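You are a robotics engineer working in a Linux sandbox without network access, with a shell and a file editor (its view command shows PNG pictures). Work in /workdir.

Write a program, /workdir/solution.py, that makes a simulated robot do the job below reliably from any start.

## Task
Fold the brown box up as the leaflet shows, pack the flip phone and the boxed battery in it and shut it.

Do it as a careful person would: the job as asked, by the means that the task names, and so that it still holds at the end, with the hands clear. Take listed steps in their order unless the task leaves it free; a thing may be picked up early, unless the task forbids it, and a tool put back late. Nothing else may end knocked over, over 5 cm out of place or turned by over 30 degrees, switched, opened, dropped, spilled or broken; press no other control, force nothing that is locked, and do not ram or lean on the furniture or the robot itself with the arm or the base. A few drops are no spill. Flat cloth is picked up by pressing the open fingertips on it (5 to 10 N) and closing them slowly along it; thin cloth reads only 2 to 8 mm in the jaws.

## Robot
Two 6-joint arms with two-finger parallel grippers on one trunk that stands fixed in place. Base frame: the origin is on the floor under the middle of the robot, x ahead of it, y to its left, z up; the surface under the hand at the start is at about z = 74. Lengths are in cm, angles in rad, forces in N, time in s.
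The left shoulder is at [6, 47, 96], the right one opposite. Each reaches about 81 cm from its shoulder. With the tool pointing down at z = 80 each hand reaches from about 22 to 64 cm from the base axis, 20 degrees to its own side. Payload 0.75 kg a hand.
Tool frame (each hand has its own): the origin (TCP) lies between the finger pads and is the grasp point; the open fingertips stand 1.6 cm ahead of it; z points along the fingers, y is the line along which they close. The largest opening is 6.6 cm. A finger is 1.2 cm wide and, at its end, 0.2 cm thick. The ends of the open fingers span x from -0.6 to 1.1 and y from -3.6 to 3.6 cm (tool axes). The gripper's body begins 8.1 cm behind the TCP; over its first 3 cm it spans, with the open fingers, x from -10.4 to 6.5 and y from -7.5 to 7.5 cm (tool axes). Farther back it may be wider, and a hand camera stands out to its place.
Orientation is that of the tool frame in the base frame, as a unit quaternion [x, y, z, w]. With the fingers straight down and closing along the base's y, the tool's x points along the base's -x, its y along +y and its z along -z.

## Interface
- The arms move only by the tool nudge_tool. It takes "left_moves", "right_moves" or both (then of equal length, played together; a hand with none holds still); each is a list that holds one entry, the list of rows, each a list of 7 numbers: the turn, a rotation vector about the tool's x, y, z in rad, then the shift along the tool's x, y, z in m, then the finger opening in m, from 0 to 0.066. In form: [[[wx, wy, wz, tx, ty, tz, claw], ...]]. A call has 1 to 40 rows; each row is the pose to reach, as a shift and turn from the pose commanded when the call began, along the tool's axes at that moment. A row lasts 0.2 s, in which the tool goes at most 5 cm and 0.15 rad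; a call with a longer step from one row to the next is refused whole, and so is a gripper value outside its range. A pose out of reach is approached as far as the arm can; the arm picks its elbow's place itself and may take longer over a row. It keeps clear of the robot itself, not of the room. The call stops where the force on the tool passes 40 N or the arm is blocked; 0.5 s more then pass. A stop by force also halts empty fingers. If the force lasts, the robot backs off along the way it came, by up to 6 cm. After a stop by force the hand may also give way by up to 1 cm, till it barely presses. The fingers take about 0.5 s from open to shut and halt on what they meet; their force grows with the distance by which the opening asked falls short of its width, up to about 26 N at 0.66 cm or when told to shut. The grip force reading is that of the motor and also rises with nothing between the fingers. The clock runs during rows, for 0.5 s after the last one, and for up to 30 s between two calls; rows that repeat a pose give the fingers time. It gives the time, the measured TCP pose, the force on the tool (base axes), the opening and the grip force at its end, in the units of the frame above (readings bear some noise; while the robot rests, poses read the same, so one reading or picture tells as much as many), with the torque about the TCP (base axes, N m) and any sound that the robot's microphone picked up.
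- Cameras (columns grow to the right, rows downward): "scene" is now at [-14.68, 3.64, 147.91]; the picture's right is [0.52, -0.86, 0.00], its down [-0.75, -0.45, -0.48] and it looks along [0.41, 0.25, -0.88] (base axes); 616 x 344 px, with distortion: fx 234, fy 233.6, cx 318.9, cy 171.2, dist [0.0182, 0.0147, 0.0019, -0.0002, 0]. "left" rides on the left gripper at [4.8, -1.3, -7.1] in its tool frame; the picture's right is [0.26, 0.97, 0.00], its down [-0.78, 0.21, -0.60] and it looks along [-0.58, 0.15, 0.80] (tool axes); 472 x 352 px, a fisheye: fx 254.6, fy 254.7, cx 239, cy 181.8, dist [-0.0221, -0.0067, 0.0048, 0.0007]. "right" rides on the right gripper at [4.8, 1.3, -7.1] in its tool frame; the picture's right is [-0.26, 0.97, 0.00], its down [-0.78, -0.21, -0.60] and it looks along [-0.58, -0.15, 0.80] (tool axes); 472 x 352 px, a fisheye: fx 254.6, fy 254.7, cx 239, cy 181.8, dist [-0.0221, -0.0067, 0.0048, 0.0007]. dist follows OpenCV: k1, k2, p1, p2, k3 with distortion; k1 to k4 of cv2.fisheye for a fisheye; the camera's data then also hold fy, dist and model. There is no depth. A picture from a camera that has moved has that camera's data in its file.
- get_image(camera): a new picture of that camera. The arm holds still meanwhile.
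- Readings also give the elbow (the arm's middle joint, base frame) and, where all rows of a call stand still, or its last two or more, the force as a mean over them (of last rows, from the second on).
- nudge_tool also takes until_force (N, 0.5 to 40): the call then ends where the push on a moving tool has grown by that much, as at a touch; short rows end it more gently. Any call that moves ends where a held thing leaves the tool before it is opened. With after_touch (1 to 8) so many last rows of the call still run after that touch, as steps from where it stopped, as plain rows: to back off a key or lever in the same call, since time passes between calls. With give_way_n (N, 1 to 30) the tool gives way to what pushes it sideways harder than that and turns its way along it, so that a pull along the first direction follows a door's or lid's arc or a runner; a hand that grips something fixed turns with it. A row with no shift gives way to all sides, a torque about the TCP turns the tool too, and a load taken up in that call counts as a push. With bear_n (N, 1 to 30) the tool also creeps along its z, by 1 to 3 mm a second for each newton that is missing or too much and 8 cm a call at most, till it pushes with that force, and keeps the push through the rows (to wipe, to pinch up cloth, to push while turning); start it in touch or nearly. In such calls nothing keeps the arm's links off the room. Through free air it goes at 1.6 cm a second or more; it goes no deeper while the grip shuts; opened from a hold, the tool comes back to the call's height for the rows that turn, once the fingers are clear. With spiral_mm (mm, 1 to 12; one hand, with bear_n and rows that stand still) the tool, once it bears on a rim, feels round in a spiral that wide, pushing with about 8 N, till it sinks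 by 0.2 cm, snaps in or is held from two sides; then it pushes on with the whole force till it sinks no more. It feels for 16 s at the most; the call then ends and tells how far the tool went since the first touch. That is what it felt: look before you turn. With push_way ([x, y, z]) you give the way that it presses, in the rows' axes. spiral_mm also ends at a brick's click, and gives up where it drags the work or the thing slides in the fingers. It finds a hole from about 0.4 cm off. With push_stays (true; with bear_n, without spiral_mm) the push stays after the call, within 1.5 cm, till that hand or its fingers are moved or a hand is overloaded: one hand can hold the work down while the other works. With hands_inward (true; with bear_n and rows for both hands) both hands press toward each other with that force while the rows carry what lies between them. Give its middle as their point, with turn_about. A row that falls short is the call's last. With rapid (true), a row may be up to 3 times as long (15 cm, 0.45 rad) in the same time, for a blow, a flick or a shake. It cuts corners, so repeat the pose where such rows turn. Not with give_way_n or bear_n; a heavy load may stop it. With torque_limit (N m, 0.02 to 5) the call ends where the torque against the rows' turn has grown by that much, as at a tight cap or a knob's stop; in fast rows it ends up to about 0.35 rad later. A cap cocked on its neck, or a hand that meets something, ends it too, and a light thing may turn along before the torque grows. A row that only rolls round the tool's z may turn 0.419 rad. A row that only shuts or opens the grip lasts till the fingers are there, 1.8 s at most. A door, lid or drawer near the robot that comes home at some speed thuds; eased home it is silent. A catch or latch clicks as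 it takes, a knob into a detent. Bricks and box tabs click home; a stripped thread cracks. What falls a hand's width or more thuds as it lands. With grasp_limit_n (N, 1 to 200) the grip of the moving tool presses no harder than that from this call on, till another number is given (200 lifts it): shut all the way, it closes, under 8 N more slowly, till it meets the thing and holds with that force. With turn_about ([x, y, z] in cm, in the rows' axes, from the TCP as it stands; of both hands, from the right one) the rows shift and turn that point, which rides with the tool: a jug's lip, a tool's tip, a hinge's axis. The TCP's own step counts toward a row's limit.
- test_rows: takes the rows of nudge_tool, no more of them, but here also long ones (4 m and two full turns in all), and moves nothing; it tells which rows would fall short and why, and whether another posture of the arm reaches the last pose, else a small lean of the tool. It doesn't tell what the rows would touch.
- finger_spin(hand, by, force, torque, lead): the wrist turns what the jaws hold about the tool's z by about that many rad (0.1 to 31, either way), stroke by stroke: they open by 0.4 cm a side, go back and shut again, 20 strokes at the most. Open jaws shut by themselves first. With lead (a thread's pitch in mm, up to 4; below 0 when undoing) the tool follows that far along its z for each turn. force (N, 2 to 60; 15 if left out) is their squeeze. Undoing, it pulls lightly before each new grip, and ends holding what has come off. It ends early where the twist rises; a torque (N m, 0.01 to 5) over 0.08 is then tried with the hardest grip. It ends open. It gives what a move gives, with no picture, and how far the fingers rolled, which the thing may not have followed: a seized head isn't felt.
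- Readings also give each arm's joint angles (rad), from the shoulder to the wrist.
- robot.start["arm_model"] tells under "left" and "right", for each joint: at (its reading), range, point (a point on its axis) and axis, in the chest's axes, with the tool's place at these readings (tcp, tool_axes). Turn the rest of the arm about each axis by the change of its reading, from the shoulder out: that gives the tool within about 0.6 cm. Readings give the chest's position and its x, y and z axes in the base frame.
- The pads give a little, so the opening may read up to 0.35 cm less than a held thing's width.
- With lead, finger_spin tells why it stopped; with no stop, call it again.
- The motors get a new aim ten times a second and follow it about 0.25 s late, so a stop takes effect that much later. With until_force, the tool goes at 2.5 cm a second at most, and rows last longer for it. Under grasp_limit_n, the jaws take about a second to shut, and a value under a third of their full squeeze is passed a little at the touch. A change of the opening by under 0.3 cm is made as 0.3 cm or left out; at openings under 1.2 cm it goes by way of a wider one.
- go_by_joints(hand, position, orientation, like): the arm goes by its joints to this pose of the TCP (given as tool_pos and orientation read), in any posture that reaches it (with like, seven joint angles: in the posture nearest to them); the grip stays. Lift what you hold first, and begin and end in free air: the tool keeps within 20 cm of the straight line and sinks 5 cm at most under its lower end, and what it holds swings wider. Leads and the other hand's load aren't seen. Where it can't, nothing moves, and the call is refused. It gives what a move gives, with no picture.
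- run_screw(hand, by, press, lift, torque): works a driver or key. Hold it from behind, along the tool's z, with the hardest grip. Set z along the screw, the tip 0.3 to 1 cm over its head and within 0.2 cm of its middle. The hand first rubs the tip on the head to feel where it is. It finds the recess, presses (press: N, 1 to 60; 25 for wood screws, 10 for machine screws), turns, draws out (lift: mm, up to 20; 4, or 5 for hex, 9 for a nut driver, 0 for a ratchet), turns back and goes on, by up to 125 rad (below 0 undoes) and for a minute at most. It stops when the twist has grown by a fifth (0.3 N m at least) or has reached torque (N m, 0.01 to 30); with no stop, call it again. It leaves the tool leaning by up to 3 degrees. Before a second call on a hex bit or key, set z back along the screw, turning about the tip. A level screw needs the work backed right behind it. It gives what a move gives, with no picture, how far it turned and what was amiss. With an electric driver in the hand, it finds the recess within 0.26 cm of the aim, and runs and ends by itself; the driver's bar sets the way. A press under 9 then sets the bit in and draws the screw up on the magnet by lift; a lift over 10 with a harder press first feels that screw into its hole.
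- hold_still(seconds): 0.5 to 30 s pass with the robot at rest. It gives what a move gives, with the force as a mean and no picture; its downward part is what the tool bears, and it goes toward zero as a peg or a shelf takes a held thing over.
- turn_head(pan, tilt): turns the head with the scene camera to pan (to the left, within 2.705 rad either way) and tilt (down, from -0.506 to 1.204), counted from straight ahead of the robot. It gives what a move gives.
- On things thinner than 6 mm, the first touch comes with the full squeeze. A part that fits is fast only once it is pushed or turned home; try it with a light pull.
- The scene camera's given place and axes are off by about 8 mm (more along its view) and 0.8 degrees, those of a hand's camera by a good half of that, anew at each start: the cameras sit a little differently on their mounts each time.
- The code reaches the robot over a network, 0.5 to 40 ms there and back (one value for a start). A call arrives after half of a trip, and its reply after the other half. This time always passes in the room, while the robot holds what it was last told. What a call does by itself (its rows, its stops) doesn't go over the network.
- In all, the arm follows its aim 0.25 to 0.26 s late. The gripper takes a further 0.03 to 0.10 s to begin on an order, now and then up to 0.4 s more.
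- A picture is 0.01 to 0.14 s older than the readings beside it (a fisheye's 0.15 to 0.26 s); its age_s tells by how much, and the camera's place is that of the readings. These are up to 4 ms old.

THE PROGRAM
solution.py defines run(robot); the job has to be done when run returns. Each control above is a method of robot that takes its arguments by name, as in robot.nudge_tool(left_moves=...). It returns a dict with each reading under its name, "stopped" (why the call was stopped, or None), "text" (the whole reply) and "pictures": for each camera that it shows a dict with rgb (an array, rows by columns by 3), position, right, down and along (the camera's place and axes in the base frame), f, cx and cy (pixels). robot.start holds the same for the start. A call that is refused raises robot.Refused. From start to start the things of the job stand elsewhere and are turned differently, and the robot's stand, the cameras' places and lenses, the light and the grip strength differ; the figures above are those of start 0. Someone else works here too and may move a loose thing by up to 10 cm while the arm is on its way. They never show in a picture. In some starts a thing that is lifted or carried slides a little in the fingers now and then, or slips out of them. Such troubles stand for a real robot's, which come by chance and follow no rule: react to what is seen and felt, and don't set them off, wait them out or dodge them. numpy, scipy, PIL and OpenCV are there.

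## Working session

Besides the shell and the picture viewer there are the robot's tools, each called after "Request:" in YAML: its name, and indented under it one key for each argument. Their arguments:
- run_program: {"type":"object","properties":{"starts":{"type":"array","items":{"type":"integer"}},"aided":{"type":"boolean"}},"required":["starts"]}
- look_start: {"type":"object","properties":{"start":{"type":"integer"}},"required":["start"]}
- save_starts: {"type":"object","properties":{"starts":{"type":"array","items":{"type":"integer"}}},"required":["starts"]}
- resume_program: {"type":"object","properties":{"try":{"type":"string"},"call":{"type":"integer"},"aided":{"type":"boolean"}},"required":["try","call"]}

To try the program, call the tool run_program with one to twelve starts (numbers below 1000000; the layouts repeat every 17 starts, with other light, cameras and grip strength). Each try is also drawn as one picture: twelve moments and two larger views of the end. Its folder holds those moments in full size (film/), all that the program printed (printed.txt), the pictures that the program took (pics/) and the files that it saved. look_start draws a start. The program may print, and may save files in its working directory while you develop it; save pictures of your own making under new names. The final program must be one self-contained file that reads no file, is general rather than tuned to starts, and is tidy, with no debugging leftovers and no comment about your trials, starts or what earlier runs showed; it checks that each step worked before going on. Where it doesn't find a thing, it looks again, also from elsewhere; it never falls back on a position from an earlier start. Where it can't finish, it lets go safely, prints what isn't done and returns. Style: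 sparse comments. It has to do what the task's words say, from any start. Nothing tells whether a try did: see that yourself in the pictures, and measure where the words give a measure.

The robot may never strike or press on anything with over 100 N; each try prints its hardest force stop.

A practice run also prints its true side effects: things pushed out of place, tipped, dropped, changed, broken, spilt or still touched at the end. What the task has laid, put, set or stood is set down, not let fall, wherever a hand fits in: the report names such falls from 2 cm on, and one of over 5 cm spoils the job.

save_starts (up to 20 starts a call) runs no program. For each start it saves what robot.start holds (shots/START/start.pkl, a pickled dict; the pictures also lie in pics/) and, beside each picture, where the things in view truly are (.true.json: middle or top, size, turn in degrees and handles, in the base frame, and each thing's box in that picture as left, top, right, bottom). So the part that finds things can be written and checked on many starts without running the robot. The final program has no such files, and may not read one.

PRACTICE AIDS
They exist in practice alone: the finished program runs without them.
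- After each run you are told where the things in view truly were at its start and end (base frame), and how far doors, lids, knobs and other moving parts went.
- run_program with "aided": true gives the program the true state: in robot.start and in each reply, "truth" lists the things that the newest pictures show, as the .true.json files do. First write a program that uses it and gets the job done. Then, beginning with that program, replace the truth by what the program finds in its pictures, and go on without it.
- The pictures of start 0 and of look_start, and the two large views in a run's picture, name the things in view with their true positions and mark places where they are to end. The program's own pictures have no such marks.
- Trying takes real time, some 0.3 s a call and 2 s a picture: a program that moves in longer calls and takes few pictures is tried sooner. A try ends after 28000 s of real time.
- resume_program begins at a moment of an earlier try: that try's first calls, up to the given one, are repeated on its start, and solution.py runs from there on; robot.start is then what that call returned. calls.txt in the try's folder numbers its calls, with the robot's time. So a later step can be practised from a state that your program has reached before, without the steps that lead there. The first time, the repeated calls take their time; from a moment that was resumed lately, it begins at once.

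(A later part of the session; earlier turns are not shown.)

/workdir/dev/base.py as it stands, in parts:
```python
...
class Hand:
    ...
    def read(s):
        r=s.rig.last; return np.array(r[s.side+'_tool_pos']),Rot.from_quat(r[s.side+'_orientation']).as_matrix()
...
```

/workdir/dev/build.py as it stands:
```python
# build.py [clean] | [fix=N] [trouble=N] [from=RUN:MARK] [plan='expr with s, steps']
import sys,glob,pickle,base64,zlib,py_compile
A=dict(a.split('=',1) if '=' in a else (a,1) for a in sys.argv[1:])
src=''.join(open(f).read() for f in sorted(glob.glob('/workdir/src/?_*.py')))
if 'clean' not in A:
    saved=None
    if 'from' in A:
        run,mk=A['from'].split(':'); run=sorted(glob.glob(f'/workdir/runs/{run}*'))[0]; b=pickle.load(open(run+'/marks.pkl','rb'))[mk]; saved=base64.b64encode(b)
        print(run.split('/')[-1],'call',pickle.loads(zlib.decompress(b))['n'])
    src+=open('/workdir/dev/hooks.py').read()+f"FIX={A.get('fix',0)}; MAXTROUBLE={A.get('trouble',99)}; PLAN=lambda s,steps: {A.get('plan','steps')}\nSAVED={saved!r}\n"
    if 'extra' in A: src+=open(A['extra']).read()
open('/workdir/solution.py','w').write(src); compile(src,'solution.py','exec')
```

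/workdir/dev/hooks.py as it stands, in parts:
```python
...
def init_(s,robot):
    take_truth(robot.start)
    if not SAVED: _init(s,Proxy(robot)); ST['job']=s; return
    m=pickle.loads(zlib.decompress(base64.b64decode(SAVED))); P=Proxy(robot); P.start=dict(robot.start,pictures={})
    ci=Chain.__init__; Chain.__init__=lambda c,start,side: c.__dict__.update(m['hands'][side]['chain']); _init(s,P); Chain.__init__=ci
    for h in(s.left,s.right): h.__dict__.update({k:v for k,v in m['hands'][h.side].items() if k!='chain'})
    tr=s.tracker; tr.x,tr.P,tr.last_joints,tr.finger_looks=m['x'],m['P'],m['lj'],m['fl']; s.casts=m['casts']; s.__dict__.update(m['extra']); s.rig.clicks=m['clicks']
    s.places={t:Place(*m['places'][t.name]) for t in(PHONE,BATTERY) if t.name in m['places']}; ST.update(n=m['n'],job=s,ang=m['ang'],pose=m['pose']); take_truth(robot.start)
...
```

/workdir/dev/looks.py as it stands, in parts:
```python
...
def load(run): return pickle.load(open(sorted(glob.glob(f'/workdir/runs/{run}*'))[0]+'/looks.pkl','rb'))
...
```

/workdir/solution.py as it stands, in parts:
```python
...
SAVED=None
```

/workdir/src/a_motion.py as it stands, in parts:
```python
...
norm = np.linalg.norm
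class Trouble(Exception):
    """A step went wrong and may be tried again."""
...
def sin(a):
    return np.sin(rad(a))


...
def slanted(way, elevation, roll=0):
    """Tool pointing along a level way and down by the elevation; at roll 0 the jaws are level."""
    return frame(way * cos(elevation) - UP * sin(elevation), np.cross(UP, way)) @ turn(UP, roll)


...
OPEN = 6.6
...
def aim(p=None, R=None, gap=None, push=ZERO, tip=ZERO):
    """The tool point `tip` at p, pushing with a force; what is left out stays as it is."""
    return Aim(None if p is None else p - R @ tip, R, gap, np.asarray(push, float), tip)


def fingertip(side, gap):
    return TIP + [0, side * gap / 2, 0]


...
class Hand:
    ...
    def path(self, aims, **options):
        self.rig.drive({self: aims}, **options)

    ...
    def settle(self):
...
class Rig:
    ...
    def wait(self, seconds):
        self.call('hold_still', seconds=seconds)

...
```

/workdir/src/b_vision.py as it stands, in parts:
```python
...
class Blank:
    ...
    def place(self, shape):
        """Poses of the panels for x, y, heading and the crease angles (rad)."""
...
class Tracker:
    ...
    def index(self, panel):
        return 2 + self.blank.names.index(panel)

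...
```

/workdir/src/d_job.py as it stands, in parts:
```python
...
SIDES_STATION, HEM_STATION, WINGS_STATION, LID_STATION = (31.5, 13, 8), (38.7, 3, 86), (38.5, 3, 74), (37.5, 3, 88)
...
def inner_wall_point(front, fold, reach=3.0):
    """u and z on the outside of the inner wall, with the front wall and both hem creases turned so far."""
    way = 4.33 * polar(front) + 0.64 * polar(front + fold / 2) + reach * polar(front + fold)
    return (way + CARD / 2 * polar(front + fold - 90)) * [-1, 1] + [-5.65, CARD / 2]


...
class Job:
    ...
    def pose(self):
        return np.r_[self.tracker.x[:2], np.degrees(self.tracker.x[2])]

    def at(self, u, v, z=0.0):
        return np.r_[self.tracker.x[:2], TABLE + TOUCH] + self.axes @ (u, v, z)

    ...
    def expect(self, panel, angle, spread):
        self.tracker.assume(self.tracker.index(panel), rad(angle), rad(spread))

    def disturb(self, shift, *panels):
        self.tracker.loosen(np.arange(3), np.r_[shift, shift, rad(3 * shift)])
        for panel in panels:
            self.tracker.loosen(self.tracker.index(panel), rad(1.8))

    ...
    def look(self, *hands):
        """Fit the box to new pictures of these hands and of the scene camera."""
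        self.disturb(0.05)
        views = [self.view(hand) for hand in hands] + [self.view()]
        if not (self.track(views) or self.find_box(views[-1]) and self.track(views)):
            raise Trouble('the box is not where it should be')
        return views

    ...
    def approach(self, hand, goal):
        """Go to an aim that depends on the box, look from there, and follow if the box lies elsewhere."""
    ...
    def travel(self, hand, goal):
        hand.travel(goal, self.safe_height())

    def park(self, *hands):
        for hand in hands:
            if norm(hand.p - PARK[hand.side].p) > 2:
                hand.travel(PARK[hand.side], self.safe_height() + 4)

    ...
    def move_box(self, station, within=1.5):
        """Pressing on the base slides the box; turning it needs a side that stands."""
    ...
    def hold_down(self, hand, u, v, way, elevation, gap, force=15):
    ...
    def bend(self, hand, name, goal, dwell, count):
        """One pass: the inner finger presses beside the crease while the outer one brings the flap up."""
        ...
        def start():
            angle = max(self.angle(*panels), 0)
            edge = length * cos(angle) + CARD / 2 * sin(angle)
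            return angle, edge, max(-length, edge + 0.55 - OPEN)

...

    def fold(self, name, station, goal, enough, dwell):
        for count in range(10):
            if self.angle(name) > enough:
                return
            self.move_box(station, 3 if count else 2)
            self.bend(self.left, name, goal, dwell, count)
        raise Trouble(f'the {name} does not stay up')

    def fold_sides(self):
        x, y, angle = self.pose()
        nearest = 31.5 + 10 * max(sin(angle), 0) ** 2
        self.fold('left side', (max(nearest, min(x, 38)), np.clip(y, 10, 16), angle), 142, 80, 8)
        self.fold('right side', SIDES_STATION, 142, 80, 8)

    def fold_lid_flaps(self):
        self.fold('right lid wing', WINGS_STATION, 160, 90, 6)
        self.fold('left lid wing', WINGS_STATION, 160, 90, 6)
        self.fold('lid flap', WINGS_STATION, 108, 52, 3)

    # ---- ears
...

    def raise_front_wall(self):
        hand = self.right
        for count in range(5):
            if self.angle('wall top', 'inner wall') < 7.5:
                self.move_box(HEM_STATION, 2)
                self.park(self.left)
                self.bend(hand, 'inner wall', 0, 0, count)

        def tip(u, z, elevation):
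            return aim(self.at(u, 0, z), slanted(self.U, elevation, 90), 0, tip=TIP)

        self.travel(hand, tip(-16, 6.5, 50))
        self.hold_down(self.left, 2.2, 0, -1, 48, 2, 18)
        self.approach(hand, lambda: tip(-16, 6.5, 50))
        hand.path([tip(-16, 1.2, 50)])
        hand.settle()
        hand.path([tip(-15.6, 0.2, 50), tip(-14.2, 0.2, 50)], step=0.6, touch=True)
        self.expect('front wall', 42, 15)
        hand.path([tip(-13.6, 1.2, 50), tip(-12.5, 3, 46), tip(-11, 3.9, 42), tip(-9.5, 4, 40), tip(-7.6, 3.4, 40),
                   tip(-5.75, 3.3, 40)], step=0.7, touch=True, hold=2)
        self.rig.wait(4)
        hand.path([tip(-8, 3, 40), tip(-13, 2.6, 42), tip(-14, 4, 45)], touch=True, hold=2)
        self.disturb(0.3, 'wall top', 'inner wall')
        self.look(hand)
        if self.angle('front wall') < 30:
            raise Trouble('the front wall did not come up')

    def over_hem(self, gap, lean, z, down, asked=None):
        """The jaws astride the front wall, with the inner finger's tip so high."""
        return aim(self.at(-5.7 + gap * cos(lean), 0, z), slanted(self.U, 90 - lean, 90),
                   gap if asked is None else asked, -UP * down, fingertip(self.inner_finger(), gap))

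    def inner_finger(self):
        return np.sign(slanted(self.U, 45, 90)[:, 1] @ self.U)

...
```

```bash
cd /workdir && for s in 4 7 2; do echo == $s; grep -E "bend:11(50|52|56)|bend:1141" runs/042_start$s/out.txt | grep -E "ls=|rs=" | cut -c1-170 | sed -E 's/^(#[0-9]+) [^ ]*bend/\1 bend/' ; done; grep -n "def front_wall" -A22 dev/p2.py | cut -c1-200
```

```text
== 4
#84 bend:1141 l [ 1.2  7.2 -0.2] e [-0.3 -0.8 -0.5] g3.67 F [-2.  6. 19.] ls=6 box[37.4 12.6 -9. ]
#93 bend:1141 l [1.4 8.  0.2] e [-0.1 -0.1 -0.1] g5.21 F [-4. 11. 26.] ls=48 box[37.7 12.4 -7. ]
#94 bend:1156 l [1.2 8.  6.1] e [-0.3  0.1 -0.4] g6.61 F [ 6. -6. -3.] ls=21 box[37.5 12.5 -7. ]
#102 bend:1141 l [ 1.3  6.9 -0.1] e [-0.2 -0.5 -0.4] g3.53 F [ 4.  1. 20.] ls=96
#103 bend:1156 l [1.3 7.2 6.5] e [-0.2 -0.2 -0. ] g6.61 F [ 6. -5. -4.] ls=48
#112 bend:1152 l [1.5 7.1 0.3] e [0.  0.4 0. ] g1.47 F [ 3.  5. 24.] ls=143 lfe=-18 lbe=-18
#114 bend:1156 l [1.3 7.3 6.3] e [-0.2  0.2 -0.2] g6.54 F [ 7. -4. -4.] ls=86 lfe=-11 lbe=-11 box[37.2 12.9 -7. ]
#152 bend:1141 l [ 1.2 -7.4  0. ] e [-0.3  0.6 -0.3] g3.95 F [-0. -3.  8.] rs=14 box[31.2 14.9  6. ]
#160 bend:1141 l [ 1.5 -6.7  0.1] e [-0.   0.6 -0.2] g3.95 F [ 1. -4.  9.] rs=47 box[31.3 17.4  2. ]
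#161 bend:1156 l [ 1.6 -6.9  6.2] e [ 0.1  0.3 -0.3] g6.61 F [-1.  2. -4.] rs=25 box[31.3 17.8  2. ]
#185 bend:1141 l [ 1.4 -6.6  0.1] e [-0.1  0.4 -0.2] g3.60 F [ 3. -7.  8.] rs=90 box[31.2 14.1  6. ]
#186 bend:1156 l [ 1.4 -6.9  6.1] e [-0.1  0.2 -0.4] g6.58 F [ 0.  0. -4.] rs=45 box[31.3 14.3  6. ]
#196 bend:1152 l [ 1.7 -6.4  0.4] e [ 0.2 -0.   0.1] g1.44 F [ 2. -4. 15.] rfe=-4 rs=138 rbe=-4
#198 bend:1156 l [ 1.4 -6.3  6.5] e [-0.1  0.1  0. ] g6.61 F [ 1.  2. -4.] rfe=0 rs=82 rbe=0 box[31.2 15.2  5. ]
== 7
#78 bend:1141 l [1.4 8.  0.3] e [-0.1 -0.1  0. ] g5.09 F [-6. 10. 25.] ls=44
#79 bend:1156 l [1.6 7.9 6.5] e [ 0.1 -0.1 -0. ] g6.60 F [ 5. -5. -4.] ls=18
#87 bend:1141 l [1.4 7.6 0.3] e [-0.1 -0.2  0. ] g4.58 F [-8. 12. 32.] ls=74
#88 bend:1156 l [1.7 8.5 3.3] e [0. 0. 0.] g5.06 F [ 1. -0.  4.] ls=64
#101 bend:1152 l [1.4 7.2 0.4] e [-0.1  0.1  0.1] g1.25 F [ 0.  4. 23.] lbe=-10 ls=138 lfe=-10
#103 bend:1156 l [1.1 7.5 6.4] e [-0.4  0.3 -0.1] g6.60 F [ 5. -5. -2.] lbe=-4 ls=84 lfe=-4
#143 bend:1141 l [ 1.2 -7.5  0. ] e [-0.3  0.5 -0.3] g3.79 F [ 1. -2. 13.] rs=3
#152 bend:1141 l [ 1.3 -7.2  0. ] e [-0.2  0.7 -0.3] g3.84 F [ 5. -8.  4.] rs=5 box[31.8 12.9  6. ]
#161 bend:1141 l [ 1.5 -7.6  0. ] e [ 0.   0.3 -0.3] g3.86 F [ 3. -6.  7.] rs=13 box[31.8 14.1  5. ]
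#170 bend:1141 l [ 1.3 -7.2  0.1] e [-0.2  0.2 -0.2] g3.96 F [ 1. -6.  6.] rs=46 box[32.1 15.9  1. ]
#171 bend:1156 l [ 1.3 -7.7  6.1] e [-0.2 -0.  -0.4] g6.58 F [-0.  2. -4.] rs=20 box[32.2 16.1  1. ]
#195 bend:1141 l [ 1.3 -7.  -0. ] e [-0.2  0.4 -0.3] g3.77 F [ 2. -6.  5.] rs=58 box[31.6 14.9  4. ]
#196 bend:1156 l [ 1.4 -7.4  7.1] e [-0.1  0.1  0.6] g6.58 F [-2.  4. -3.] rs=26 box[31.6 15.3  4. ]
#208 bend:1141 l [ 1.5 -7.2  0. ] e [ 0.  -0.1 -0.3] g3.24 F [ 4. -8. 14.] rs=93 box[31.6 15.6  4. ]
#209 bend:1156 l [ 1.5 -7.8  6.1] e [-0.  -0.  -0.4] g6.60 F [-1.  0. -4.] rs=49
#217 bend:1152 l [ 1.1 -5.8  0.3] e [-0.4  0.3  0. ] g1.56 F [-2. -4. 15.] rfe=-2 rs=135 rbe=-2 box[31.6 16.8  2. ]
#219 bend:1156 l [ 1.3 -5.8  6.4] e [-0.2  0.2 -0.1] g6.60 F [ 2.  0. -4.] rs=78 box[31.8 17.1  2. ]
#241 bend:1152 l [ 1.2 -5.2  0.3] e [-0.3 -0.2  0. ] g2.50 F [-5.  2. 13.] rfe=-9 rs=139 rbe=-9
#243 bend:1156 l [ 1.4 -5.2  6.1] e [-0.1  0.2 -0.4] g6.55 F [ 0.  1. -4.] rfe=-0 rs=83 rbe=0 box[31.1 13.2  7. ]
== 2
#93 bend:1141 l [ 1.3  7.4 -0.2] e [-0.2 -0.6 -0.4] g3.84 F [-1.  4. 16.] ls=3 box[34.9  9.7 13. ]
#102 bend:1141 l [1.6 8.4 0.1] e [ 0.1  0.3 -0.2] g4.59 F [-1.  8. 20.] ls=42 box[34.9  9.5 14. ]
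#103 bend:1156 l [1.2 8.7 6.6] e [-0.3  0.   0.1] g6.56 F [ 5. -6. -3.] ls=18 box[34.6  9.4 14. ]
#110 bend:1141 l [ 1.4  7.  -0.1] e [-0.1 -0.5 -0.4] g3.50 F [ 6.  2. 17.] ls=96
#111 bend:1156 l [0.9 7.4 6.6] e [-0.6 -0.1  0.1] g6.60 F [ 5. -6. -2.] ls=50 box[34.2  9.2 15. ]
#120 bend:1152 l [1.7 6.7 0.2] e [ 0.2  0.3 -0.1] g1.50 F [ 3.  1. 21.] lbe=-24 ls=145 lfe=-24
#122 bend:1156 l [1.6 6.7 6.3] e [ 0.1  0.2 -0.2] g6.56 F [ 5. -6. -4.] lbe=-8 ls=83 lfe=-8 box[34.3  8.9 15. ]
#174 bend:1141 l [ 1.4 -7.5  0. ] e [-0.1  0.3 -0.3] g3.98 F [ 4. -4.  9.] rs=11 box[31.5 13.   6. ]
#183 bend:1141 l [ 1.2 -6.6 -0. ] e [-0.3  0.6 -0.3] g3.88 F [ 2. -4.  6.] rs=23 box[31.6 15.2  2. ]
#184 bend:1156 l [ 1.5 -7.1  6.4] e [ 0.   0.1 -0.1] g6.60 F [-1.  4. -4.] rs=21 box[31.6 15.4  2. ]
#191 bend:1141 l [ 1.3 -7.   0.1] e [-0.2  0.1 -0.2] g3.77 F [ 4. -8. 13.] rs=67 box[31.7 16.8 -1. ]
#192 bend:1156 l [ 1.4 -7.2  6.2] e [-0.1  0.2 -0.3] g6.60 F [ 0.  2. -4.] rs=33 box[31.7 17.  -1. ]
#215 bend:1152 l [ 1.5 -7.3  0.2] e [-0.  -0.3 -0.1] g0.88 F [-1. -2. 13.] rs=115 box[31.2 14.   6. ]
#217 bend:1156 l [ 1.5 -7.2  6. ] e [ 0.   0.3 -0.5] g6.60 F [-0.  0. -5.] rs=69
#228 bend:1152 l [ 1.4 -5.3  0.3] e [-0.1 -0.2  0. ] g2.41 F [-3.  2. 18.] rs=137 rfe=-6 rbe=-6
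#230 bend:1156 l [ 1.5 -5.2  6.3] e [ 0.   0.2 -0.2] g6.60 F [-1.  2. -4.] rs=82 rfe=-0 rbe=-0
127:def front_wall(rig,hand,box):
128-    U=box.dir(1,0)
129-    def P(u,z,el): return aim(box.at(u,0,z),tilt(U,el,ROLL),0,tip=np.array([.25,0,1.6]))
130-    travel(hand,P(-16,6.5,50)); hand.path([P(-16,1.2,50)]); hand.settle(); hand.path([P(-15.6,.2,50),P(-14.2,.2,50)],v=.6,touch=True); note(rig,box,'under',hand,SHUT)
131-    hand.path([P(-13.6,1.2,50),P(-12.5,3,46),P(-11,3.9,42),P(-9.5,4,40)],v=.8,touch=True); note(rig,box,'half',hand,SHUT)
132-    hand.path([P(-7.6,3.4,40),P(-5.75,3.3,40)],v=.7,touch=True,hold=2); note(rig,box,'up',hand,SHUT); rig.wait(4)
133-    hand.path([P(-8,3,40),P(-13,2.6,42),P(-14,4,45)],touch=True); box.update(); note(rig,box,'back',hand,SHUT)
134-ROLL=90
135-def roll_over(rig,hand,box):
136-    U=box.dir(1,0); k=np.sign(tilt(U,45,ROLL)[:,1]@U); rho=3.0
137-    def P(I,phi,g,gg=None,F=(0,0)): return aim(box.at(I[0],0,I[1]),tilt(U,90-phi,ROLL),g if gg is None else gg,U*F[0]-UP*F[1],np.array([.25,k*g/2,1.6]))
138-    def both(h,phi,less,F):
139-        I=chain(88,h,rho,3)[0]; g=(I[0]+5.9)/np.cos(d(phi)); return P(I,phi,g,max(g-less,0),F)
140-    tipf=lambda: np.array([.25,k*hand.width()/2,1.6])
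141-    t1=box.ang['front wall']; h=box.ang['wall top']+box.ang['inner wall']; I=chain(t1,h,rho,3)[0]
142-    hand.path([P(I+[-2.5,-.3],48,4),P(I+[0,-.3],48,4)],touch=True); note(rig,box,'at %s'%I,hand,tipf())
143-    for a,b,g,F in((68,22,4,(2,0)),(78,32,5,(3,1)),(84,45,6,(3,2.5)),(86,60,6.2,(2.5,3.5))):
144-        I=chain(a,b,rho,3)[0]; hand.path([P(I,48,g,F=F)],v=.7,touch=True); note(rig,box,'h%d %s'%(b,I),hand,tipf())
145-    hand.path([P(chain(86,80,rho,3)[0],38,5.6,F=(1.5,5)),both(100,27,0,(0,6))],v=.6,touch=True,grasp_limit_n=200); note(rig,box,'h100',hand,tipf())
146-    Lh=rig.L; Lh.path([aim(Lh.p+UP*.4,Lh.R),aim(Lh.p+U*3+UP*3.5,Lh.R),aim(Lh.p+U*10+UP*8,Lh.R)],touch=True); note(rig,box,'left off',hand,tipf()); rig.mark('h100',ang=box.ang,o=box.o,B=box.B)
147-    tuck(rig,hand,box)
148-def tuck(rig,hand,box):
149-    U=box.dir(1,0); k=np.sign(tilt(U,45,ROLL)[:,1]@U); tipf=lambda: np.array([.25,k*hand.width()/2,1.6])
```

```bash
cd /workdir && ls runs/042_start2 runs/042_start2/film; tail -30 runs/042_start2/out.txt | cut -c1-170
```

```text
runs/042_start2:
calls.txt
film
film.png
looks.pkl
marks.pkl
out.txt
pics
printed.txt
solution.py

runs/042_start2/film:
00_0s.png
01_81s.png
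02_217s.png
03_324s.png
04_424s.png
05_484s.png
06_564s.png
07_614s.png
08_680s.png
09_712s.png
10_768s.png
11_779s.png
#544 fold_front:1342/seat_hem:1316 r [-5.3  0.4 -0.2] e [-0.5  0.4 -1. ] g0.00 F [ -9. -14.  21.] 
#545 fold_front:1342/seat_hem:1316 r [-5.4  0.4 -0.1] e [-0.6  0.4 -0.9] g0.00 F [ 4.  4. 11.] 
#546 fold_front:1342/seat_hem:1316 r [-5.3  0.4 -0.2] e [-0.5  0.4 -1. ] g0.00 F [ -9. -14.  20.] 
#547 fold_front:1342/seat_hem:1316 r [-5.4  0.4 -0.1] e [-0.6  0.4 -0.9] g0.00 F [ 2.  5. 12.] 
#548 fold_front:1342/seat_hem:1316 r [-5.3  0.4 -0.1] e [-0.5  0.4 -0.9] g0.00 F [ -8. -12.  20.] 
#549 fold_front:1342/seat_hem:1316 r [-5.4  0.4 -0.1] e [-0.6  0.4 -0.9] g0.00 F [ 3.  5. 11.] 
#550 fold_front:1342/seat_hem:1316 r [-5.3  0.4 -0.2] e [-0.5  0.4 -1. ] g0.00 F [ -8. -13.  21.] 
#551 fold_front:1342/seat_hem:1316 r [-5.  -0.   0.5] e [-0.2 -0.  -0.5] g0.00 F [ 9. 10. -4.] 
#552 fold_front:1342/seat_hem:1317 r [-3.3 -0.1  1.2] e [-0.1 -0.1 -0. ] g2.55 F [-8. -8.  2.] 
#553 fold_front:1342/seat_hem:1318 r [-4.4 -0.2  8. ] e [-0.   0.  -0.4] g2.55 F [-0. -0. -4.] 
LOOK71 #555 fold_front:1342/seat_hem:1324 FAILED [0.   0.19] dpose [ 0.8 -6.7  3.4] rs=82(+7.8) rfe=83(+7.2) fw=44(+46.4)FIXED wt=51(+37.2)FIXED iw=56(+32.0)FIXED ls=84(+
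   refit [0.76 0.97]
#556 at_hem:1329/approach:969/travel:976/travel:215 r [-11.9   0.4   9. ] e [-0.1  0.1 -0.4] g2.55 F [-0.  2. -4.] 
#557 at_hem:1329/approach:969/travel:976/travel:224 r [-4.7 -0.2  9.2] e [-0.1 -0.2 -0.2] g6.53 F [-10. -14.  -1.] 
#558 at_hem:1329/approach:969/travel:976/travel:226 r [-5.3  0.1  6. ] e [-0.4  0.1 -1. ] g6.53 F [-7. -9. -1.] 
LOOK72 #560 fold_front:1342/seat_hem:1329/approach:970 ok [0.95 0.97] dpose [0.3 0.2 0.9] rs=82(+6.5) rfe=83(+7.4) ls=84(+3.2) lfe=83(+7.3)
#561 fold_front:1342/seat_hem:1330 r [-4.9 -0.1  5.7] e [ 0.  -0.1  0.3] g6.53 F [1. 1. 2.] iw=59
#562 fold_front:1342/seat_hem:1331/settle:207 r [-4.6 -0.   7. ] e [ 0.1 -0.  -0. ] g6.53 F [6. 7. 4.] wt=53 iw=62
#563 fold_front:1342/seat_hem:1332 r [-4.8  0.1  4.6] e [0.1 0.1 0.2] g6.53 F [ -8. -11.  29.] rs=90 rfe=91 wt=51 iw=75 ls=91 lfe=90 box[40.1  5.2 92. ]
#564 fold_front:1342/seat_hem:1333 r [-5.   0.2  6.4] e [-0.1  0.2 -0.5] g6.53 F [ 1.  0. -4.] rs=82 fw=45 iw=56 ls=84
LOOK73 #566 fold_front:1342/seat_hem:1335 ok [0.98 0.97] dpose [0.4 0.2 0.1] rs=82(+5.1)
#567 _front:1345/approach:969/travel:976/travel:215 r [-4.7 -0.   8.8] e [-0.   0.1 -0.6] g6.53 F [ 1.  1. -5.] 
#568 _front:1345/approach:969/travel:976/travel:224 r [-4.1 -0.3 10. ] e [ 0.1 -0.1  0.6] g2.92 F [-3. -3. -1.] 
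#569 _front:1345/approach:969/travel:976/travel:226 r [-3.   0.2  6. ] e [-0.2  0.2 -0.5] g2.92 F [ 2.  2. -4.] 
LOOK74 #571 fold_front:1345/approach:970 ok [0.89 0.96] dpose [0.4 0.2 0.2] rs=82(+5.1)
MARK seat_hem.5 571 t=780
#571 fold_front:1342/seat_hem:1314 r [-3.   0.4  5.5] e [-0.2  0.2 -0.5] g2.92 F [ 2.  2. -4.] 
TROUBLE #571 the right hand cannot reach [41.  1. 80.] ['where:1735', 'fold_front:1342', 'where:1735', 'seat_hem:1314', 'path:194', 'drive_:1689']
GAVE UP
END t=780 {'rs': 82, 'rfe': 92, 'rbe': 90, 'fw': 45, 'wt': 51, 'llW': 0, 'iw': 56, 'lbe': 89, 'bw': 0, 'rlW': 0, 'ls': 84, 'l': 0, 'lfe': 89, 'lf': 0}
```

```bash
cd /workdir && for s in 4 7 2; do echo == $s; grep -E "^LOOK" runs/042_start$s/out.txt | grep -E "bend|fold_ear" | cut -c1-170 | sed -E 's/^(LOOK[0-9]+) #[0-9]+ [^ ]*/\1/' | head -34 ; done
```

```text
== 4
LOOK13 ok [0.97 0.99] dpose [ 0.8 -0.4 -0.2]
LOOK14 ok [0.99 0.99] dpose [ 0.8 -0.4 -0.9] ls=0(-0.8)
LOOK15 ok [0.98 0.99] dpose [ 0.8 -0.4 -0.3] ls=0(-0.1)
LOOK16 ok [0.98 0.99] dpose [ 0.8 -0.4 -0.2] ls=6(-0.3)
LOOK17 ok [1.   0.97] dpose [ 0.7 -0.4 -0.4] ls=21(+3.1)
LOOK18 ok [0.97 0.97] dpose [ 0.8 -0.4 -0.9] ls=48(+0.4)
LOOK19 ok [0.87 0.99] dpose [ 0.8 -0.4 -0.2] ls=86(-0.9) lfe=-11(+2.3) lbe=-11(+0.8)
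LOOK22 ok [0.98 0.94] dpose [ 0.8 -0.4 -0.7]
LOOK23 ok [0.98 0.94] dpose [ 0.8 -0.4 -0.3] rs=0(+1.0)
LOOK24 ok [0.98 0.94] dpose [ 0.8 -0.3 -0.2] rs=0(+1.6)
LOOK25 ok [0.97 0.94] dpose [ 0.8 -0.4 -0.6] rs=14(+1.5)
LOOK26 ok [0.98 0.96] dpose [ 0.9 -0.3 -0.5] rs=25(+0.2)
LOOK29 ok [0.98 0.94] dpose [ 0.8 -0.4 -0.1]
LOOK30 ok [0.98 0.95] dpose [ 0.7 -0.3 -0.3] rs=45(+0.0)
LOOK31 ok [0.96 0.94] dpose [ 0.8 -0.3 -0.5] rfe=0(-0.5) rs=82(-1.2) rbe=0(+0.4)
LOOK33 ok [0.98 0.99] dpose [ 0.7 -0.4 -0.7]
LOOK34 ok [0.93 0.98] dpose [ 0.7 -0.4 -0.7]
LOOK35 ok [0.99 0.98] dpose [ 0.7 -0.4 -0.8]
LOOK36 ok [0.99 0.95] dpose [ 0.7 -0.5 -0.6] lfe=55(+1.1)
LOOK37 ok [0.98 0.97] dpose [ 0.7 -0.5 -0.6] lfe=90(+1.5)
LOOK38 ok [0.97 0.98] dpose [ 0.7 -0.5 -0.7]
LOOK39 ok [0.97 0.98] dpose [ 0.6 -0.4 -0.7] rfe=53(+0.8)
LOOK40 ok [0.95 0.98] dpose [ 0.6 -0.4 -0.7] rfe=91(+0.7)
LOOK41 ok [0.99 0.98] dpose [ 0.6 -0.4 -0.8]
LOOK42 ok [0.98 0.97] dpose [ 0.6 -0.4 -0.3]
LOOK43 ok [1.   0.97] dpose [ 0.6 -0.4 -0.3] lbe=58(+0.4)
LOOK44 ok [1.   0.97] dpose [ 0.5 -0.4 -0.3] lbe=92(+0.8)
LOOK45 ok [0.99 0.97] dpose [ 0.6 -0.5 -0.4]
LOOK46 ok [1.   0.97] dpose [ 0.7 -0.4 -0.4] rbe=54(+0.1)
LOOK47 ok [0.96 0.97] dpose [ 0.7 -0.5 -0.4] rbe=90(+1.1)
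LOOK48 ok [0.99 0.98] dpose [ 0.6 -0.5 -0.4]
LOOK49 ok [0.93 0.98] dpose [ 0.7 -0.5 -0.4] wt=6(-6.3) iw=3(+4.9)
== 7
LOOK14 ok [0.98 0.92] dpose [0.4 0.1 0.3]
LOOK15 ok [0.97 0.9 ] dpose [ 0.4  0.1 -0. ] ls=18(+0.6)
LOOK17 ok [0.93 0.91] dpose [ 0.4  0.  -0.4] ls=37(+2.5)
LOOK18 ok [0.98 0.89] dpose [0.5 0.1 0.4] lbe=-4(-0.1) ls=84(-0.6) lfe=-4(+2.7)
LOOK21 ok [0.96 0.81] dpose [ 0.5  0.1 -0.1]
LOOK22 ok [0.94 0.82] dpose [ 0.4  0.  -0.4] rs=0(+1.4)
LOOK23 ok [0.96 0.82] dpose [ 0.4  0.  -0.4] rs=0(+1.4)
LOOK24 ok [0.93 0.82] dpose [ 0.4  0.  -0.2] rs=3(+1.3)
LOOK25 ok [0.93 0.84] dpose [0.3 0.  0.3] rs=5(+0.7)
LOOK26 ok [0.94 0.84] dpose [ 0.4  0.  -0.3] rs=13(+1.9)
LOOK27 ok [0.95 0.94] dpose [ 0.4  0.1 -0.2] rs=20(-0.0)
LOOK30 ok [0.96 0.82] dpose [ 0.5 -0.  -0.3]
LOOK31 ok [0.95 0.86] dpose [0.4 0.  0.4] rs=26(-0.3)
LOOK32 ok [0.96 0.84] dpose [0.4 0.  0.4]
LOOK33 ok [0.94 0.87] dpose [ 0.4  0.  -0.2] rs=49(-0.1)
LOOK34 ok [0.92 0.92] dpose [0.4 0.1 0.3] rfe=-1(+0.2) rs=78(+0.3) rbe=-1(-0.2)
LOOK37 ok [0.95 0.82] dpose [ 0.5  0.1 -0.5]
LOOK38 ok [0.95 0.82] dpose [0.4 0.1 0.3] rfe=-0(-0.7) rs=83(+0.5) rbe=0(-1.0)
LOOK41 ok [0.98 0.99] dpose [ 0.3 -0.  -0.6]
LOOK42 ok [0.86 0.99] dpose [ 0.3 -0.  -0.6]
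LOOK43 ok [0.99 0.99] dpose [ 0.4 -0.   0.4]
LOOK44 ok [0.99 0.97] dpose [0.3 0.  0.5] lfe=54(+0.9)
LOOK45 ok [0.97 0.97] dpose [0.3 0.  0.4] lfe=92(+0.2)
LOOK46 ok [0.95 0.97] dpose [0.3 0.  0.4]
LOOK47 ok [0.97 0.97] dpose [0.3 0.1 0.4] rfe=55(+0.9)
LOOK48 ok [0.96 0.98] dpose [ 0.3 -0.   0.3] rfe=93(+0.9)
LOOK49 ok [0.99 0.98] dpose [ 0.3 -0.   0.3]
LOOK50 ok [0.98 0.97] dpose [ 0.3 -0.   0.4]
LOOK51 ok [1.   0.97] dpose [0.3 0.1 0.4] lbe=59(+0.2)
LOOK52 ok [1.   0.97] dpose [0.2 0.  0.4] lbe=91(+0.6)
LOOK53 ok [0.98 0.98] dpose [0.3 0.  0.4]
LOOK54 ok [0.99 0.97] dpose [ 0.2 -0.   0.3] rbe=53(+0.0)
LOOK55 ok [0.94 0.98] dpose [ 0.3 -0.   0.3] rbe=91(+1.1)
LOOK56 ok [0.96 0.98] dpose [ 0.3 -0.1  0.3]
== 2
LOOK13 ok [0.99 0.92] dpose [0.4 0.2 0.8]
LOOK14 ok [0.91 0.91] dpose [0.4 0.3 0.3] ls=3(-0.8)
LOOK15 ok [0.93 0.9 ] dpose [0.4 0.2 0.6] ls=18(+1.7)
LOOK16 ok [0.93 0.86] dpose [0.4 0.2 0. ] ls=50(+1.3)
LOOK17 ok [0.91 0.84] dpose [0.4 0.2 0.5] lbe=-8(+0.4) ls=83(+0.0) lfe=-8(+1.8)
LOOK20 ok [0.96 0.81] dpose [0.4 0.3 0.9]
LOOK21 ok [0.95 0.8 ] dpose [0.4 0.2 0.8] rs=0(+1.5)
LOOK22 ok [0.94 0.81] dpose [0.4 0.3 0.6] rs=0(+1.3)
LOOK23 ok [0.94 0.82] dpose [0.4 0.3 0.5] rs=0(+1.6)
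LOOK24 ok [0.93 0.8 ] dpose [0.3 0.3 0.4] rs=3(+1.5)
LOOK25 ok [0.95 0.79] dpose [0.4 0.3 0.3] rs=11(+0.4)
LOOK26 ok [0.95 0.82] dpose [0.3 0.2 1. ] rs=21(-0.1)
LOOK27 ok [0.95 0.91] dpose [0.3 0.2 0.9] rs=33(-0.3)
LOOK30 ok [0.96 0.79] dpose [0.3 0.3 0.1]
LOOK31 ok [0.94 0.84] dpose [0.2 0.3 0.8] rs=69(-0.1) rfe=-1(-0.2) rbe=-1(-0.6)
LOOK32 ok [0.96 0.83] dpose [0.2 0.3 0.8]
LOOK33 ok [0.95 0.82] dpose [0.4 0.3 0.3] rs=82(+0.0) rfe=-0(-0.6) rbe=-0(-0.9)
LOOK35 ok [0.95 0.99] dpose [0.4 0.2 0.6]
LOOK36 ok [0.85 0.98] dpose [0.4 0.2 0.5]
LOOK37 ok [0.98 0.99] dpose [0.4 0.2 0.6]
LOOK38 ok [0.99 0.97] dpose [0.4 0.3 0.7] lfe=53(+1.1)
LOOK39 ok [0.98 0.97] dpose [0.4 0.2 0.6] lfe=89(+1.2)
LOOK40 ok [0.97 0.98] dpose [0.4 0.2 0.6]
LOOK41 ok [0.98 0.98] dpose [0.4 0.2 0.5] rfe=52(+0.7)
LOOK42 ok [0.97 0.98] dpose [0.4 0.2 0.5] rfe=93(+1.4)
LOOK43 ok [0.99 0.98] dpose [0.4 0.2 0.5]
LOOK44 ok [0.98 0.97] dpose [0.4 0.2 0.9]
LOOK45 ok [0.99 0.98] dpose [0.4 0.3 1. ] lbe=58(+0.3)
LOOK46 ok [0.99 0.98] dpose [0.3 0.3 1. ] lbe=90(+0.6)
LOOK47 ok [0.98 0.98] dpose [0.4 0.2 0.9]
LOOK48 ok [1.   0.98] dpose [0.4 0.2 0.8] rbe=53(-0.1)
LOOK49 ok [0.92 0.98] dpose [0.5 0.2 0.8] rbe=91(+1.2)
LOOK50 ok [0.96 0.97] dpose [0.5 0.2 0.8]
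LOOK51 ok [0.98 0.98] dpose [0.4 0.2 0.5] wt=6(-5.9) iw=3(+4.4)
```

```bash
cd /workdir
python3 - <<'EOF'
import re
p='/workdir/dev/build.py'; s=open(p).read()
s=s.replace("""        run,mk=A['from'].split(':'); run=sorted(glob.glob(f'/workdir/runs/{run}*'))[0]; b=pickle.load(open(run+'/marks.pkl','rb'))[mk]; saved=base64.b64encode(b)
        print(run.split('/')[-1],'call',pickle.loads(zlib.decompress(b))['n'])""",
"""        saved=[]
        for one in A['from'].split(','):
            run,mk=one.split(':'); run=sorted(glob.glob(f'/workdir/runs/{run}*'))[0]; b=pickle.load(open(run+'/marks.pkl','rb'))[mk]; saved.append(base64.b64encode(b))
            print(run.split('/')[-1],'call',pickle.loads(zlib.decompress(b))['n'])""")
open(p,'w').write(s)
p='/workdir/dev/hooks.py'; s=open(p).read()
s=s.replace("m=pickle.loads(zlib.decompress(base64.b64decode(SAVED)));","m=min((pickle.loads(zlib.decompress(base64.b64decode(b))) for b in SAVED),key=lambda m:abs(m['read']['t']-robot.start['t'])+10*sum(norm(np.subtract(m['read'][k],robot.start[k])) for k in('left_tool_pos','right_tool_pos')));")
open(p,'w').write(s)

p='/workdir/src/d_job.py'; s=open(p).read()
old=s[s.index("    def fold(self, name, station"):s.index("    def fold_lid_flaps")]
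new='''    def fold(self, name, station, goal, enough, dwell):
        """Creases keep about 0.6 of a bend, so each is bent well past its place, and farther if it springs back."""
        tries = 0
        for count in range(14):
            angle = self.angle(name)
            if angle > enough - 2 * max(tries - 1, 0):
                return
            tries += angle > 0.8 * enough
            self.move_box(station, 3 if count else 2)
            self.bend(self.left, name, goal + 5 * tries, dwell, count)
        raise Trouble(f'the {name} does not stay up')

    def fold_sides(self):
        x, y, angle = self.pose()
        nearest = 31.5 + 10 * max(sin(angle), 0) ** 2
        self.fold('left side', (max(nearest, min(x, 38)), np.clip(y, 10, 16), angle), 150, 87.5, 12)
        self.fold('right side', SIDES_STATION, 150, 87.5, 12)

'''
s=s.replace(old,new)
old=s[s.index("    def raise_front_wall"):s.index("    def over_hem")]
new='''    def raise_front_wall(self):
        """Pinch the inner wall's edge up a little, slide a finger under it and lift."""
        hand = self.right
        for count in range(6):
            if self.angle('wall top', 'inner wall') < 10.5:
                self.move_box(HEM_STATION, 2)
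                self.park(self.left)
                self.bend(hand, 'inner wall', 0, 0, count)

        def lower(place, elevation, gap=OPEN):
            return aim(self.at(place[0], 0, place[1]), slanted(self.U, elevation, 90), gap,
                       tip=fingertip(-self.inner_finger(), gap))

        self.travel(hand, lower((-16.5, 6.5), 50))
        self.hold_down(self.left, 2.2, 0, -1, 48, 2, 18)
        self.approach(hand, lambda: lower((-16.5, 6.5), 50))
        hand.path([lower((-16, 1.3), 33)])
        hand.settle()
        hand.path([lower((-15.7, 0.15), 33), lower((-14.3, 0.15), 33)], step=0.5, touch=True)
        self.expect('front wall', 42, 15)
        hand.path([lower((-13.7, 0.8), 33), lower((-13, 2), 33), lower((-12.3, 3.2), 35)]
                  + [lower(inner_wall_point(front, 22, 2), 40, 4) for front in (35, 50, 65, 80)],
                  step=0.6, touch=True, hold=2)
        self.rig.wait(4)
        hand.path([lower(inner_wall_point(front, 15, 2), 42, 4) for front in (65, 45, 25)] + [lower((-15, 5), 45)],
                  touch=True, hold=2)
        self.disturb(0.3, 'wall top', 'inner wall')
        self.look(hand)
        if self.angle('front wall') < 30:
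            raise Trouble('the front wall did not come up')

'''
s=s.replace(old,new)
open(p,'w').write(s)
EOF
cat dev/mock.py | head -80; python3 dev/mock.py 2 4 2>&1 | tail -20
```

```text
# dry run of src/ on an ideal robot with fake vision: python3 dev/mock.py START...
import traceback,sys,pickle,json,glob,os,time
for f in sorted(glob.glob('/workdir/src/?_*.py')): exec(compile(open(f).read(),f,'exec'),globals())
from scipy.spatial import cKDTree
np.set_printoptions(precision=1,suppress=True,linewidth=200)
def boxpts(x,y,z,h=1.2):
    g=np.array(np.meshgrid(*[np.linspace(a,b,max(2,int((b-a)/h)+1)) for a,b in(x,y,z)])).reshape(3,-1).T
    return g[np.any((g==g.min(0))|(g==g.max(0)),1)]
BODY=np.vstack([boxpts((-2.8,2.8),(-7.5,7.5),(-10.5,-7.5)),boxpts((-2.8,2.8),(-3.5,3.5),(-20,-10.5)),boxpts((4.5,6.8),(-2.5,2.5),(-9.8,-7.4)),boxpts((-12,-7),(-2.3,2.3),(-14,-9))])
def fingers(g): return np.array([[x,k*(g/2+y),1.6-b] for b in np.arange(0,7.6,1.) for x in(-.23-.35*b,.25,.74+.21*b) for y in(.09*b,.23+.41*b) for k in(-1,1)])
def cloud(ch,q,g):
    p,R,P,A=ch.forward(q); arm=np.array([P[4]+(P[2]-P[4])*t+2.8*np.array(o) for t in np.linspace(0,1,16) for o in[(1,0,0),(-1,0,0),(0,1,0),(0,-1,0),(0,0,1),(0,0,-1)]])
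    return p+BODY@R.T,p+fingers(g)@R.T,arm,np.linalg.norm(P[4]-P[1])
def where(): return '/'.join('%s:%d'%(f.name,f.lineno) for f in traceback.extract_stack() if 'd_job' in f.filename and f.name not in('run','attempt','<lambda>'))[-60:]
class Robot:
    class Refused(Exception): pass
    def __init__(s,S): s.start=S; s.r=dict(S,stopped=None,text=''); s.n=0; s.t=0; s.pics=0
    def nudge_tool(s,**kw):
        s.n+=1
        for k in('left','right'):
            if k+'_moves' in kw:
                rows=np.array(kw[k+'_moves'][0]); assert len(rows)<=40 and rows[:,6].min()>=0 and rows[:,6].max()<=.066+1e-9
                d=np.diff(np.vstack([0*rows[0],rows]),axis=0); assert norm(d[:,3:6],axis=1).max()<.05,where()
                for a,b in zip(np.vstack([0*rows[0],rows]),rows): assert norm(rotvec(rot(a[:3]).T@rot(b[:3])))<.15,where()
        s.t+=.2*len(rows)+.5; return s.r
    def hold_still(s,seconds): s.n+=1; s.t+=seconds; return s.r
    def turn_head(s,pan,tilt): return s.r
    def test_rows(s,**kw): return s.r
_send=Rig.send
def send(s,rows,options):
    W['robot'].r=r=dict(W['robot'].r); job=W['job']; m=dict(hands=99,plate=99,table=99,leaflet=99,reach=99,q5=99,card=99,wall=99)
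    card=cKDTree(job.card_points())
    for row in rows:
        C={h:cloud(h.chain,*((row[h][2][0],row[h][1].gap) if h in row else (h.q,h.gap))) for h in(s.left,s.right)}
        m['hands']=min(m['hands'],cKDTree(np.vstack(C[s.left][:3])).query(np.vstack(C[s.right][:3]))[0].min())
        for h in row:
            X=np.vstack(C[h][:3]); m['plate']=min(m['plate'],np.maximum(X[:,0]-18.5,X[:,2]-83.3).min()); m['table']=min(m['table'],C[h][0][:,2].min()-74)
            m['leaflet']=min(m['leaflet'],np.maximum(58+.35*(X[:,2]-74)-X[:,0],np.maximum(-X[:,1],X[:,1]-45)).min()); m['reach']=min(m['reach'],60.6-C[h][3]); m['q5']=min(m['q5'],abs(row[h][2][0][4])*10)
            m['card']=min(m['card'],card.query(C[h][0])[0].min()+1); m['wall']=min(m['wall'],60-np.vstack(C[h][:2])[:,1].max())
    bad={k:round(float(v),1) for k,v in m.items() if v<dict(q5=3.5).get(k,2)}
    if bad: print('  call',W['robot'].n,[h.side for h in row],bad,where())
    for h,(cmd,a,(q,load,way)) in rows[-1].items():
        k=h.side; qq=np.array(r[k+'_joint angles'],float); qq[JOINTS]=q; p,R=h.chain.pose(q); g=a.gap
        for t,pl in W['things'].items():
            if g<t.width and norm((pl.p-p-R@TIP)[:2])<2 and (p+R@TIP)[2]<TABLE+1.5 and W['held'] is None and t.hand==k: W['held']=(t,h,R.T@(pl.p-p),R.T@heading(pl.heading))
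        if W['held'] and W['held'][1] is h:
            t,_,d,e=W['held']; e=R@e; W['things'][t]=Place(p+R@d,np.degrees(np.arctan2(e[1],e[0])))
            if g>t.width: W['held']=None
            g=max(g,t.width)
        r.update({k+'_tool_pos':list(p),k+'_orientation':list(Rotation.from_matrix(R).as_quat()),k+'_joint angles':list(qq),k+'_gripper_width':g})
    if 'seat_hem' in where(): r['text']='heard: click'
    else: r['text']=''
    _send(s,rows,options)
Rig.send=send
def view(s,hand=None): W['robot'].pics+=1; return namedtuple('V','hand')(hand)
def track(s,views):
    tr=s.tracker
    for i in range(3,17):
        if tr.P[i,i]>rad(3)**2 and tr.blank.names[i-2].split()[-1] in('side','wing','lid'): tr.x[i]+=rad(5)
    tr.P[:17,:17]=np.eye(17)*1e-6; return True
def find_box(s,view):
    if not W.get('found'): s.tracker.x[:3]=W['pose']; W['found']=1
    return True
def locate_finely(tr,view,thing,centre,size,floor): pl=W['things'][thing]; return Place(np.r_[pl.p[:2],floor],pl.heading),.8
Job.view,Job.track,Job.find_box=view,track,find_box
_init=Job.__init__
def init(s,robot): _init(s,robot); W['job']=s
Job.__init__=init
_rec=Job.recover
def rec(s): print('  TROUBLE',sys.exc_info()[1],[f'{f.name}:{f.lineno}' for f in traceback.extract_tb(sys.exc_info()[2])][1:7]); raise SystemExit
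Job.recover=rec
if os.path.exists('/workdir/dev/mock_extra.py'): exec(open('/workdir/dev/mock_extra.py').read())
for n in sys.argv[1:]:
    S=pickle.load(open(f'/workdir/shots/{n}/start.pkl','rb'))
    T=json.load(open(glob.glob(f'/workdir/shots/{n}/pics/*scene.true.json')[0])); T={t['name']:t for t in (T if isinstance(T,list) else T['things'])}
    b=T['brown box']; W=dict(robot=Robot(S),pose=np.r_[b['centre'][:2],rad(b['yaw']+90)],held=None,things={t:Place(np.r_[T[t.name]['centre'][:2],TABLE],T[t.name]['yaw']+90*(t is BATTERY)) for t in(PHONE,BATTERY)})
    print('start',n,W['pose']*[1,1,57.3],*[(p.p[:2],p.heading) for p in W['things'].values()]); t0=time.time()
    try: run(W['robot'])
    except SystemExit: pass
    print('  end calls',W['robot'].n,'t %.0f'%W['robot'].t,'pics',W['robot'].pics,'cpu %.0f'%(time.time()-t0))
  call 206 ['left'] {'leaflet': 1.1} fold_lid_flaps:353/fold:343/bend:307
  call 207 ['left'] {'leaflet': 1.2, 'q5': 3.2} fold_lid_flaps:353/fold:343/bend:314
  call 208 ['left'] {'leaflet': 1.8, 'q5': 3.2} fold_lid_flaps:353/fold:343/bend:329
  call 210 ['left'] {'leaflet': 1.3} fold_lid_flaps:353/fold:343/bend:305
  call 211 ['left'] {'leaflet': 1.6} fold_lid_flaps:353/fold:343/bend:307
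  call 212 ['left'] {'leaflet': 1.6, 'q5': 2.7} fold_lid_flaps:353/fold:343/bend:314
  call 213 ['left'] {'q5': 2.7} fold_lid_flaps:353/fold:343/bend:329
  call 215 ['left'] {'leaflet': 1.9} fold_lid_flaps:353/fold:343/bend:305
  call 217 ['left'] {'q5': 2.7} fold_lid_flaps:353/fold:343/bend:322
  call 218 ['left'] {'q5': 2.6} fold_lid_flaps:353/fold:343/bend:325
  call 220 ['left'] {'q5': 2.9} fold_lid_flaps:353/fold:343/bend:329
  call 280 ['left'] {'leaflet': 0.9} pack_things:697/pack:675/take:601/travel:149
  call 282 ['left'] {'leaflet': -0.5} pack_things:697/pack:675/take:613
  call 283 ['left'] {'leaflet': -1.4} pack_things:697/pack:675/take:615
  call 284 ['left'] {'leaflet': -1.4} pack_things:697/pack:675/take:616
  call 285 ['left'] {'leaflet': -1.1} pack_things:697/pack:676/carry:632
  call 302 ['left'] {'reach': 1.7} shut:796/lift_lid:730
  call 309 ['left'] {'card': 1.1} shut:797/swing_lid:754
  call 311 ['left'] {'card': 1.5} shut:797/swing_lid:760
  end calls 329 t 737 pics 164 cpu 11
```

```bash
cd /workdir && python3 dev/mock.py 2 2>&1 | grep -E "front|TROUBLE|roll|seat"; python3 dev/build.py fix=8 trouble=1
```

```text
  call 182 ['right'] {'table': 1.8} fold_front:520/raise_front_wall:447
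  call 204 ['right'] {'reach': 1.4} fold_front:523/seat_hem:497
  call 206 ['right'] {'reach': 1.4} fold_front:523/seat_hem:497
  call 208 ['right'] {'reach': 1.4} fold_front:523/seat_hem:497
  call 210 ['right'] {'reach': 1.4} fold_front:523/seat_hem:497
```

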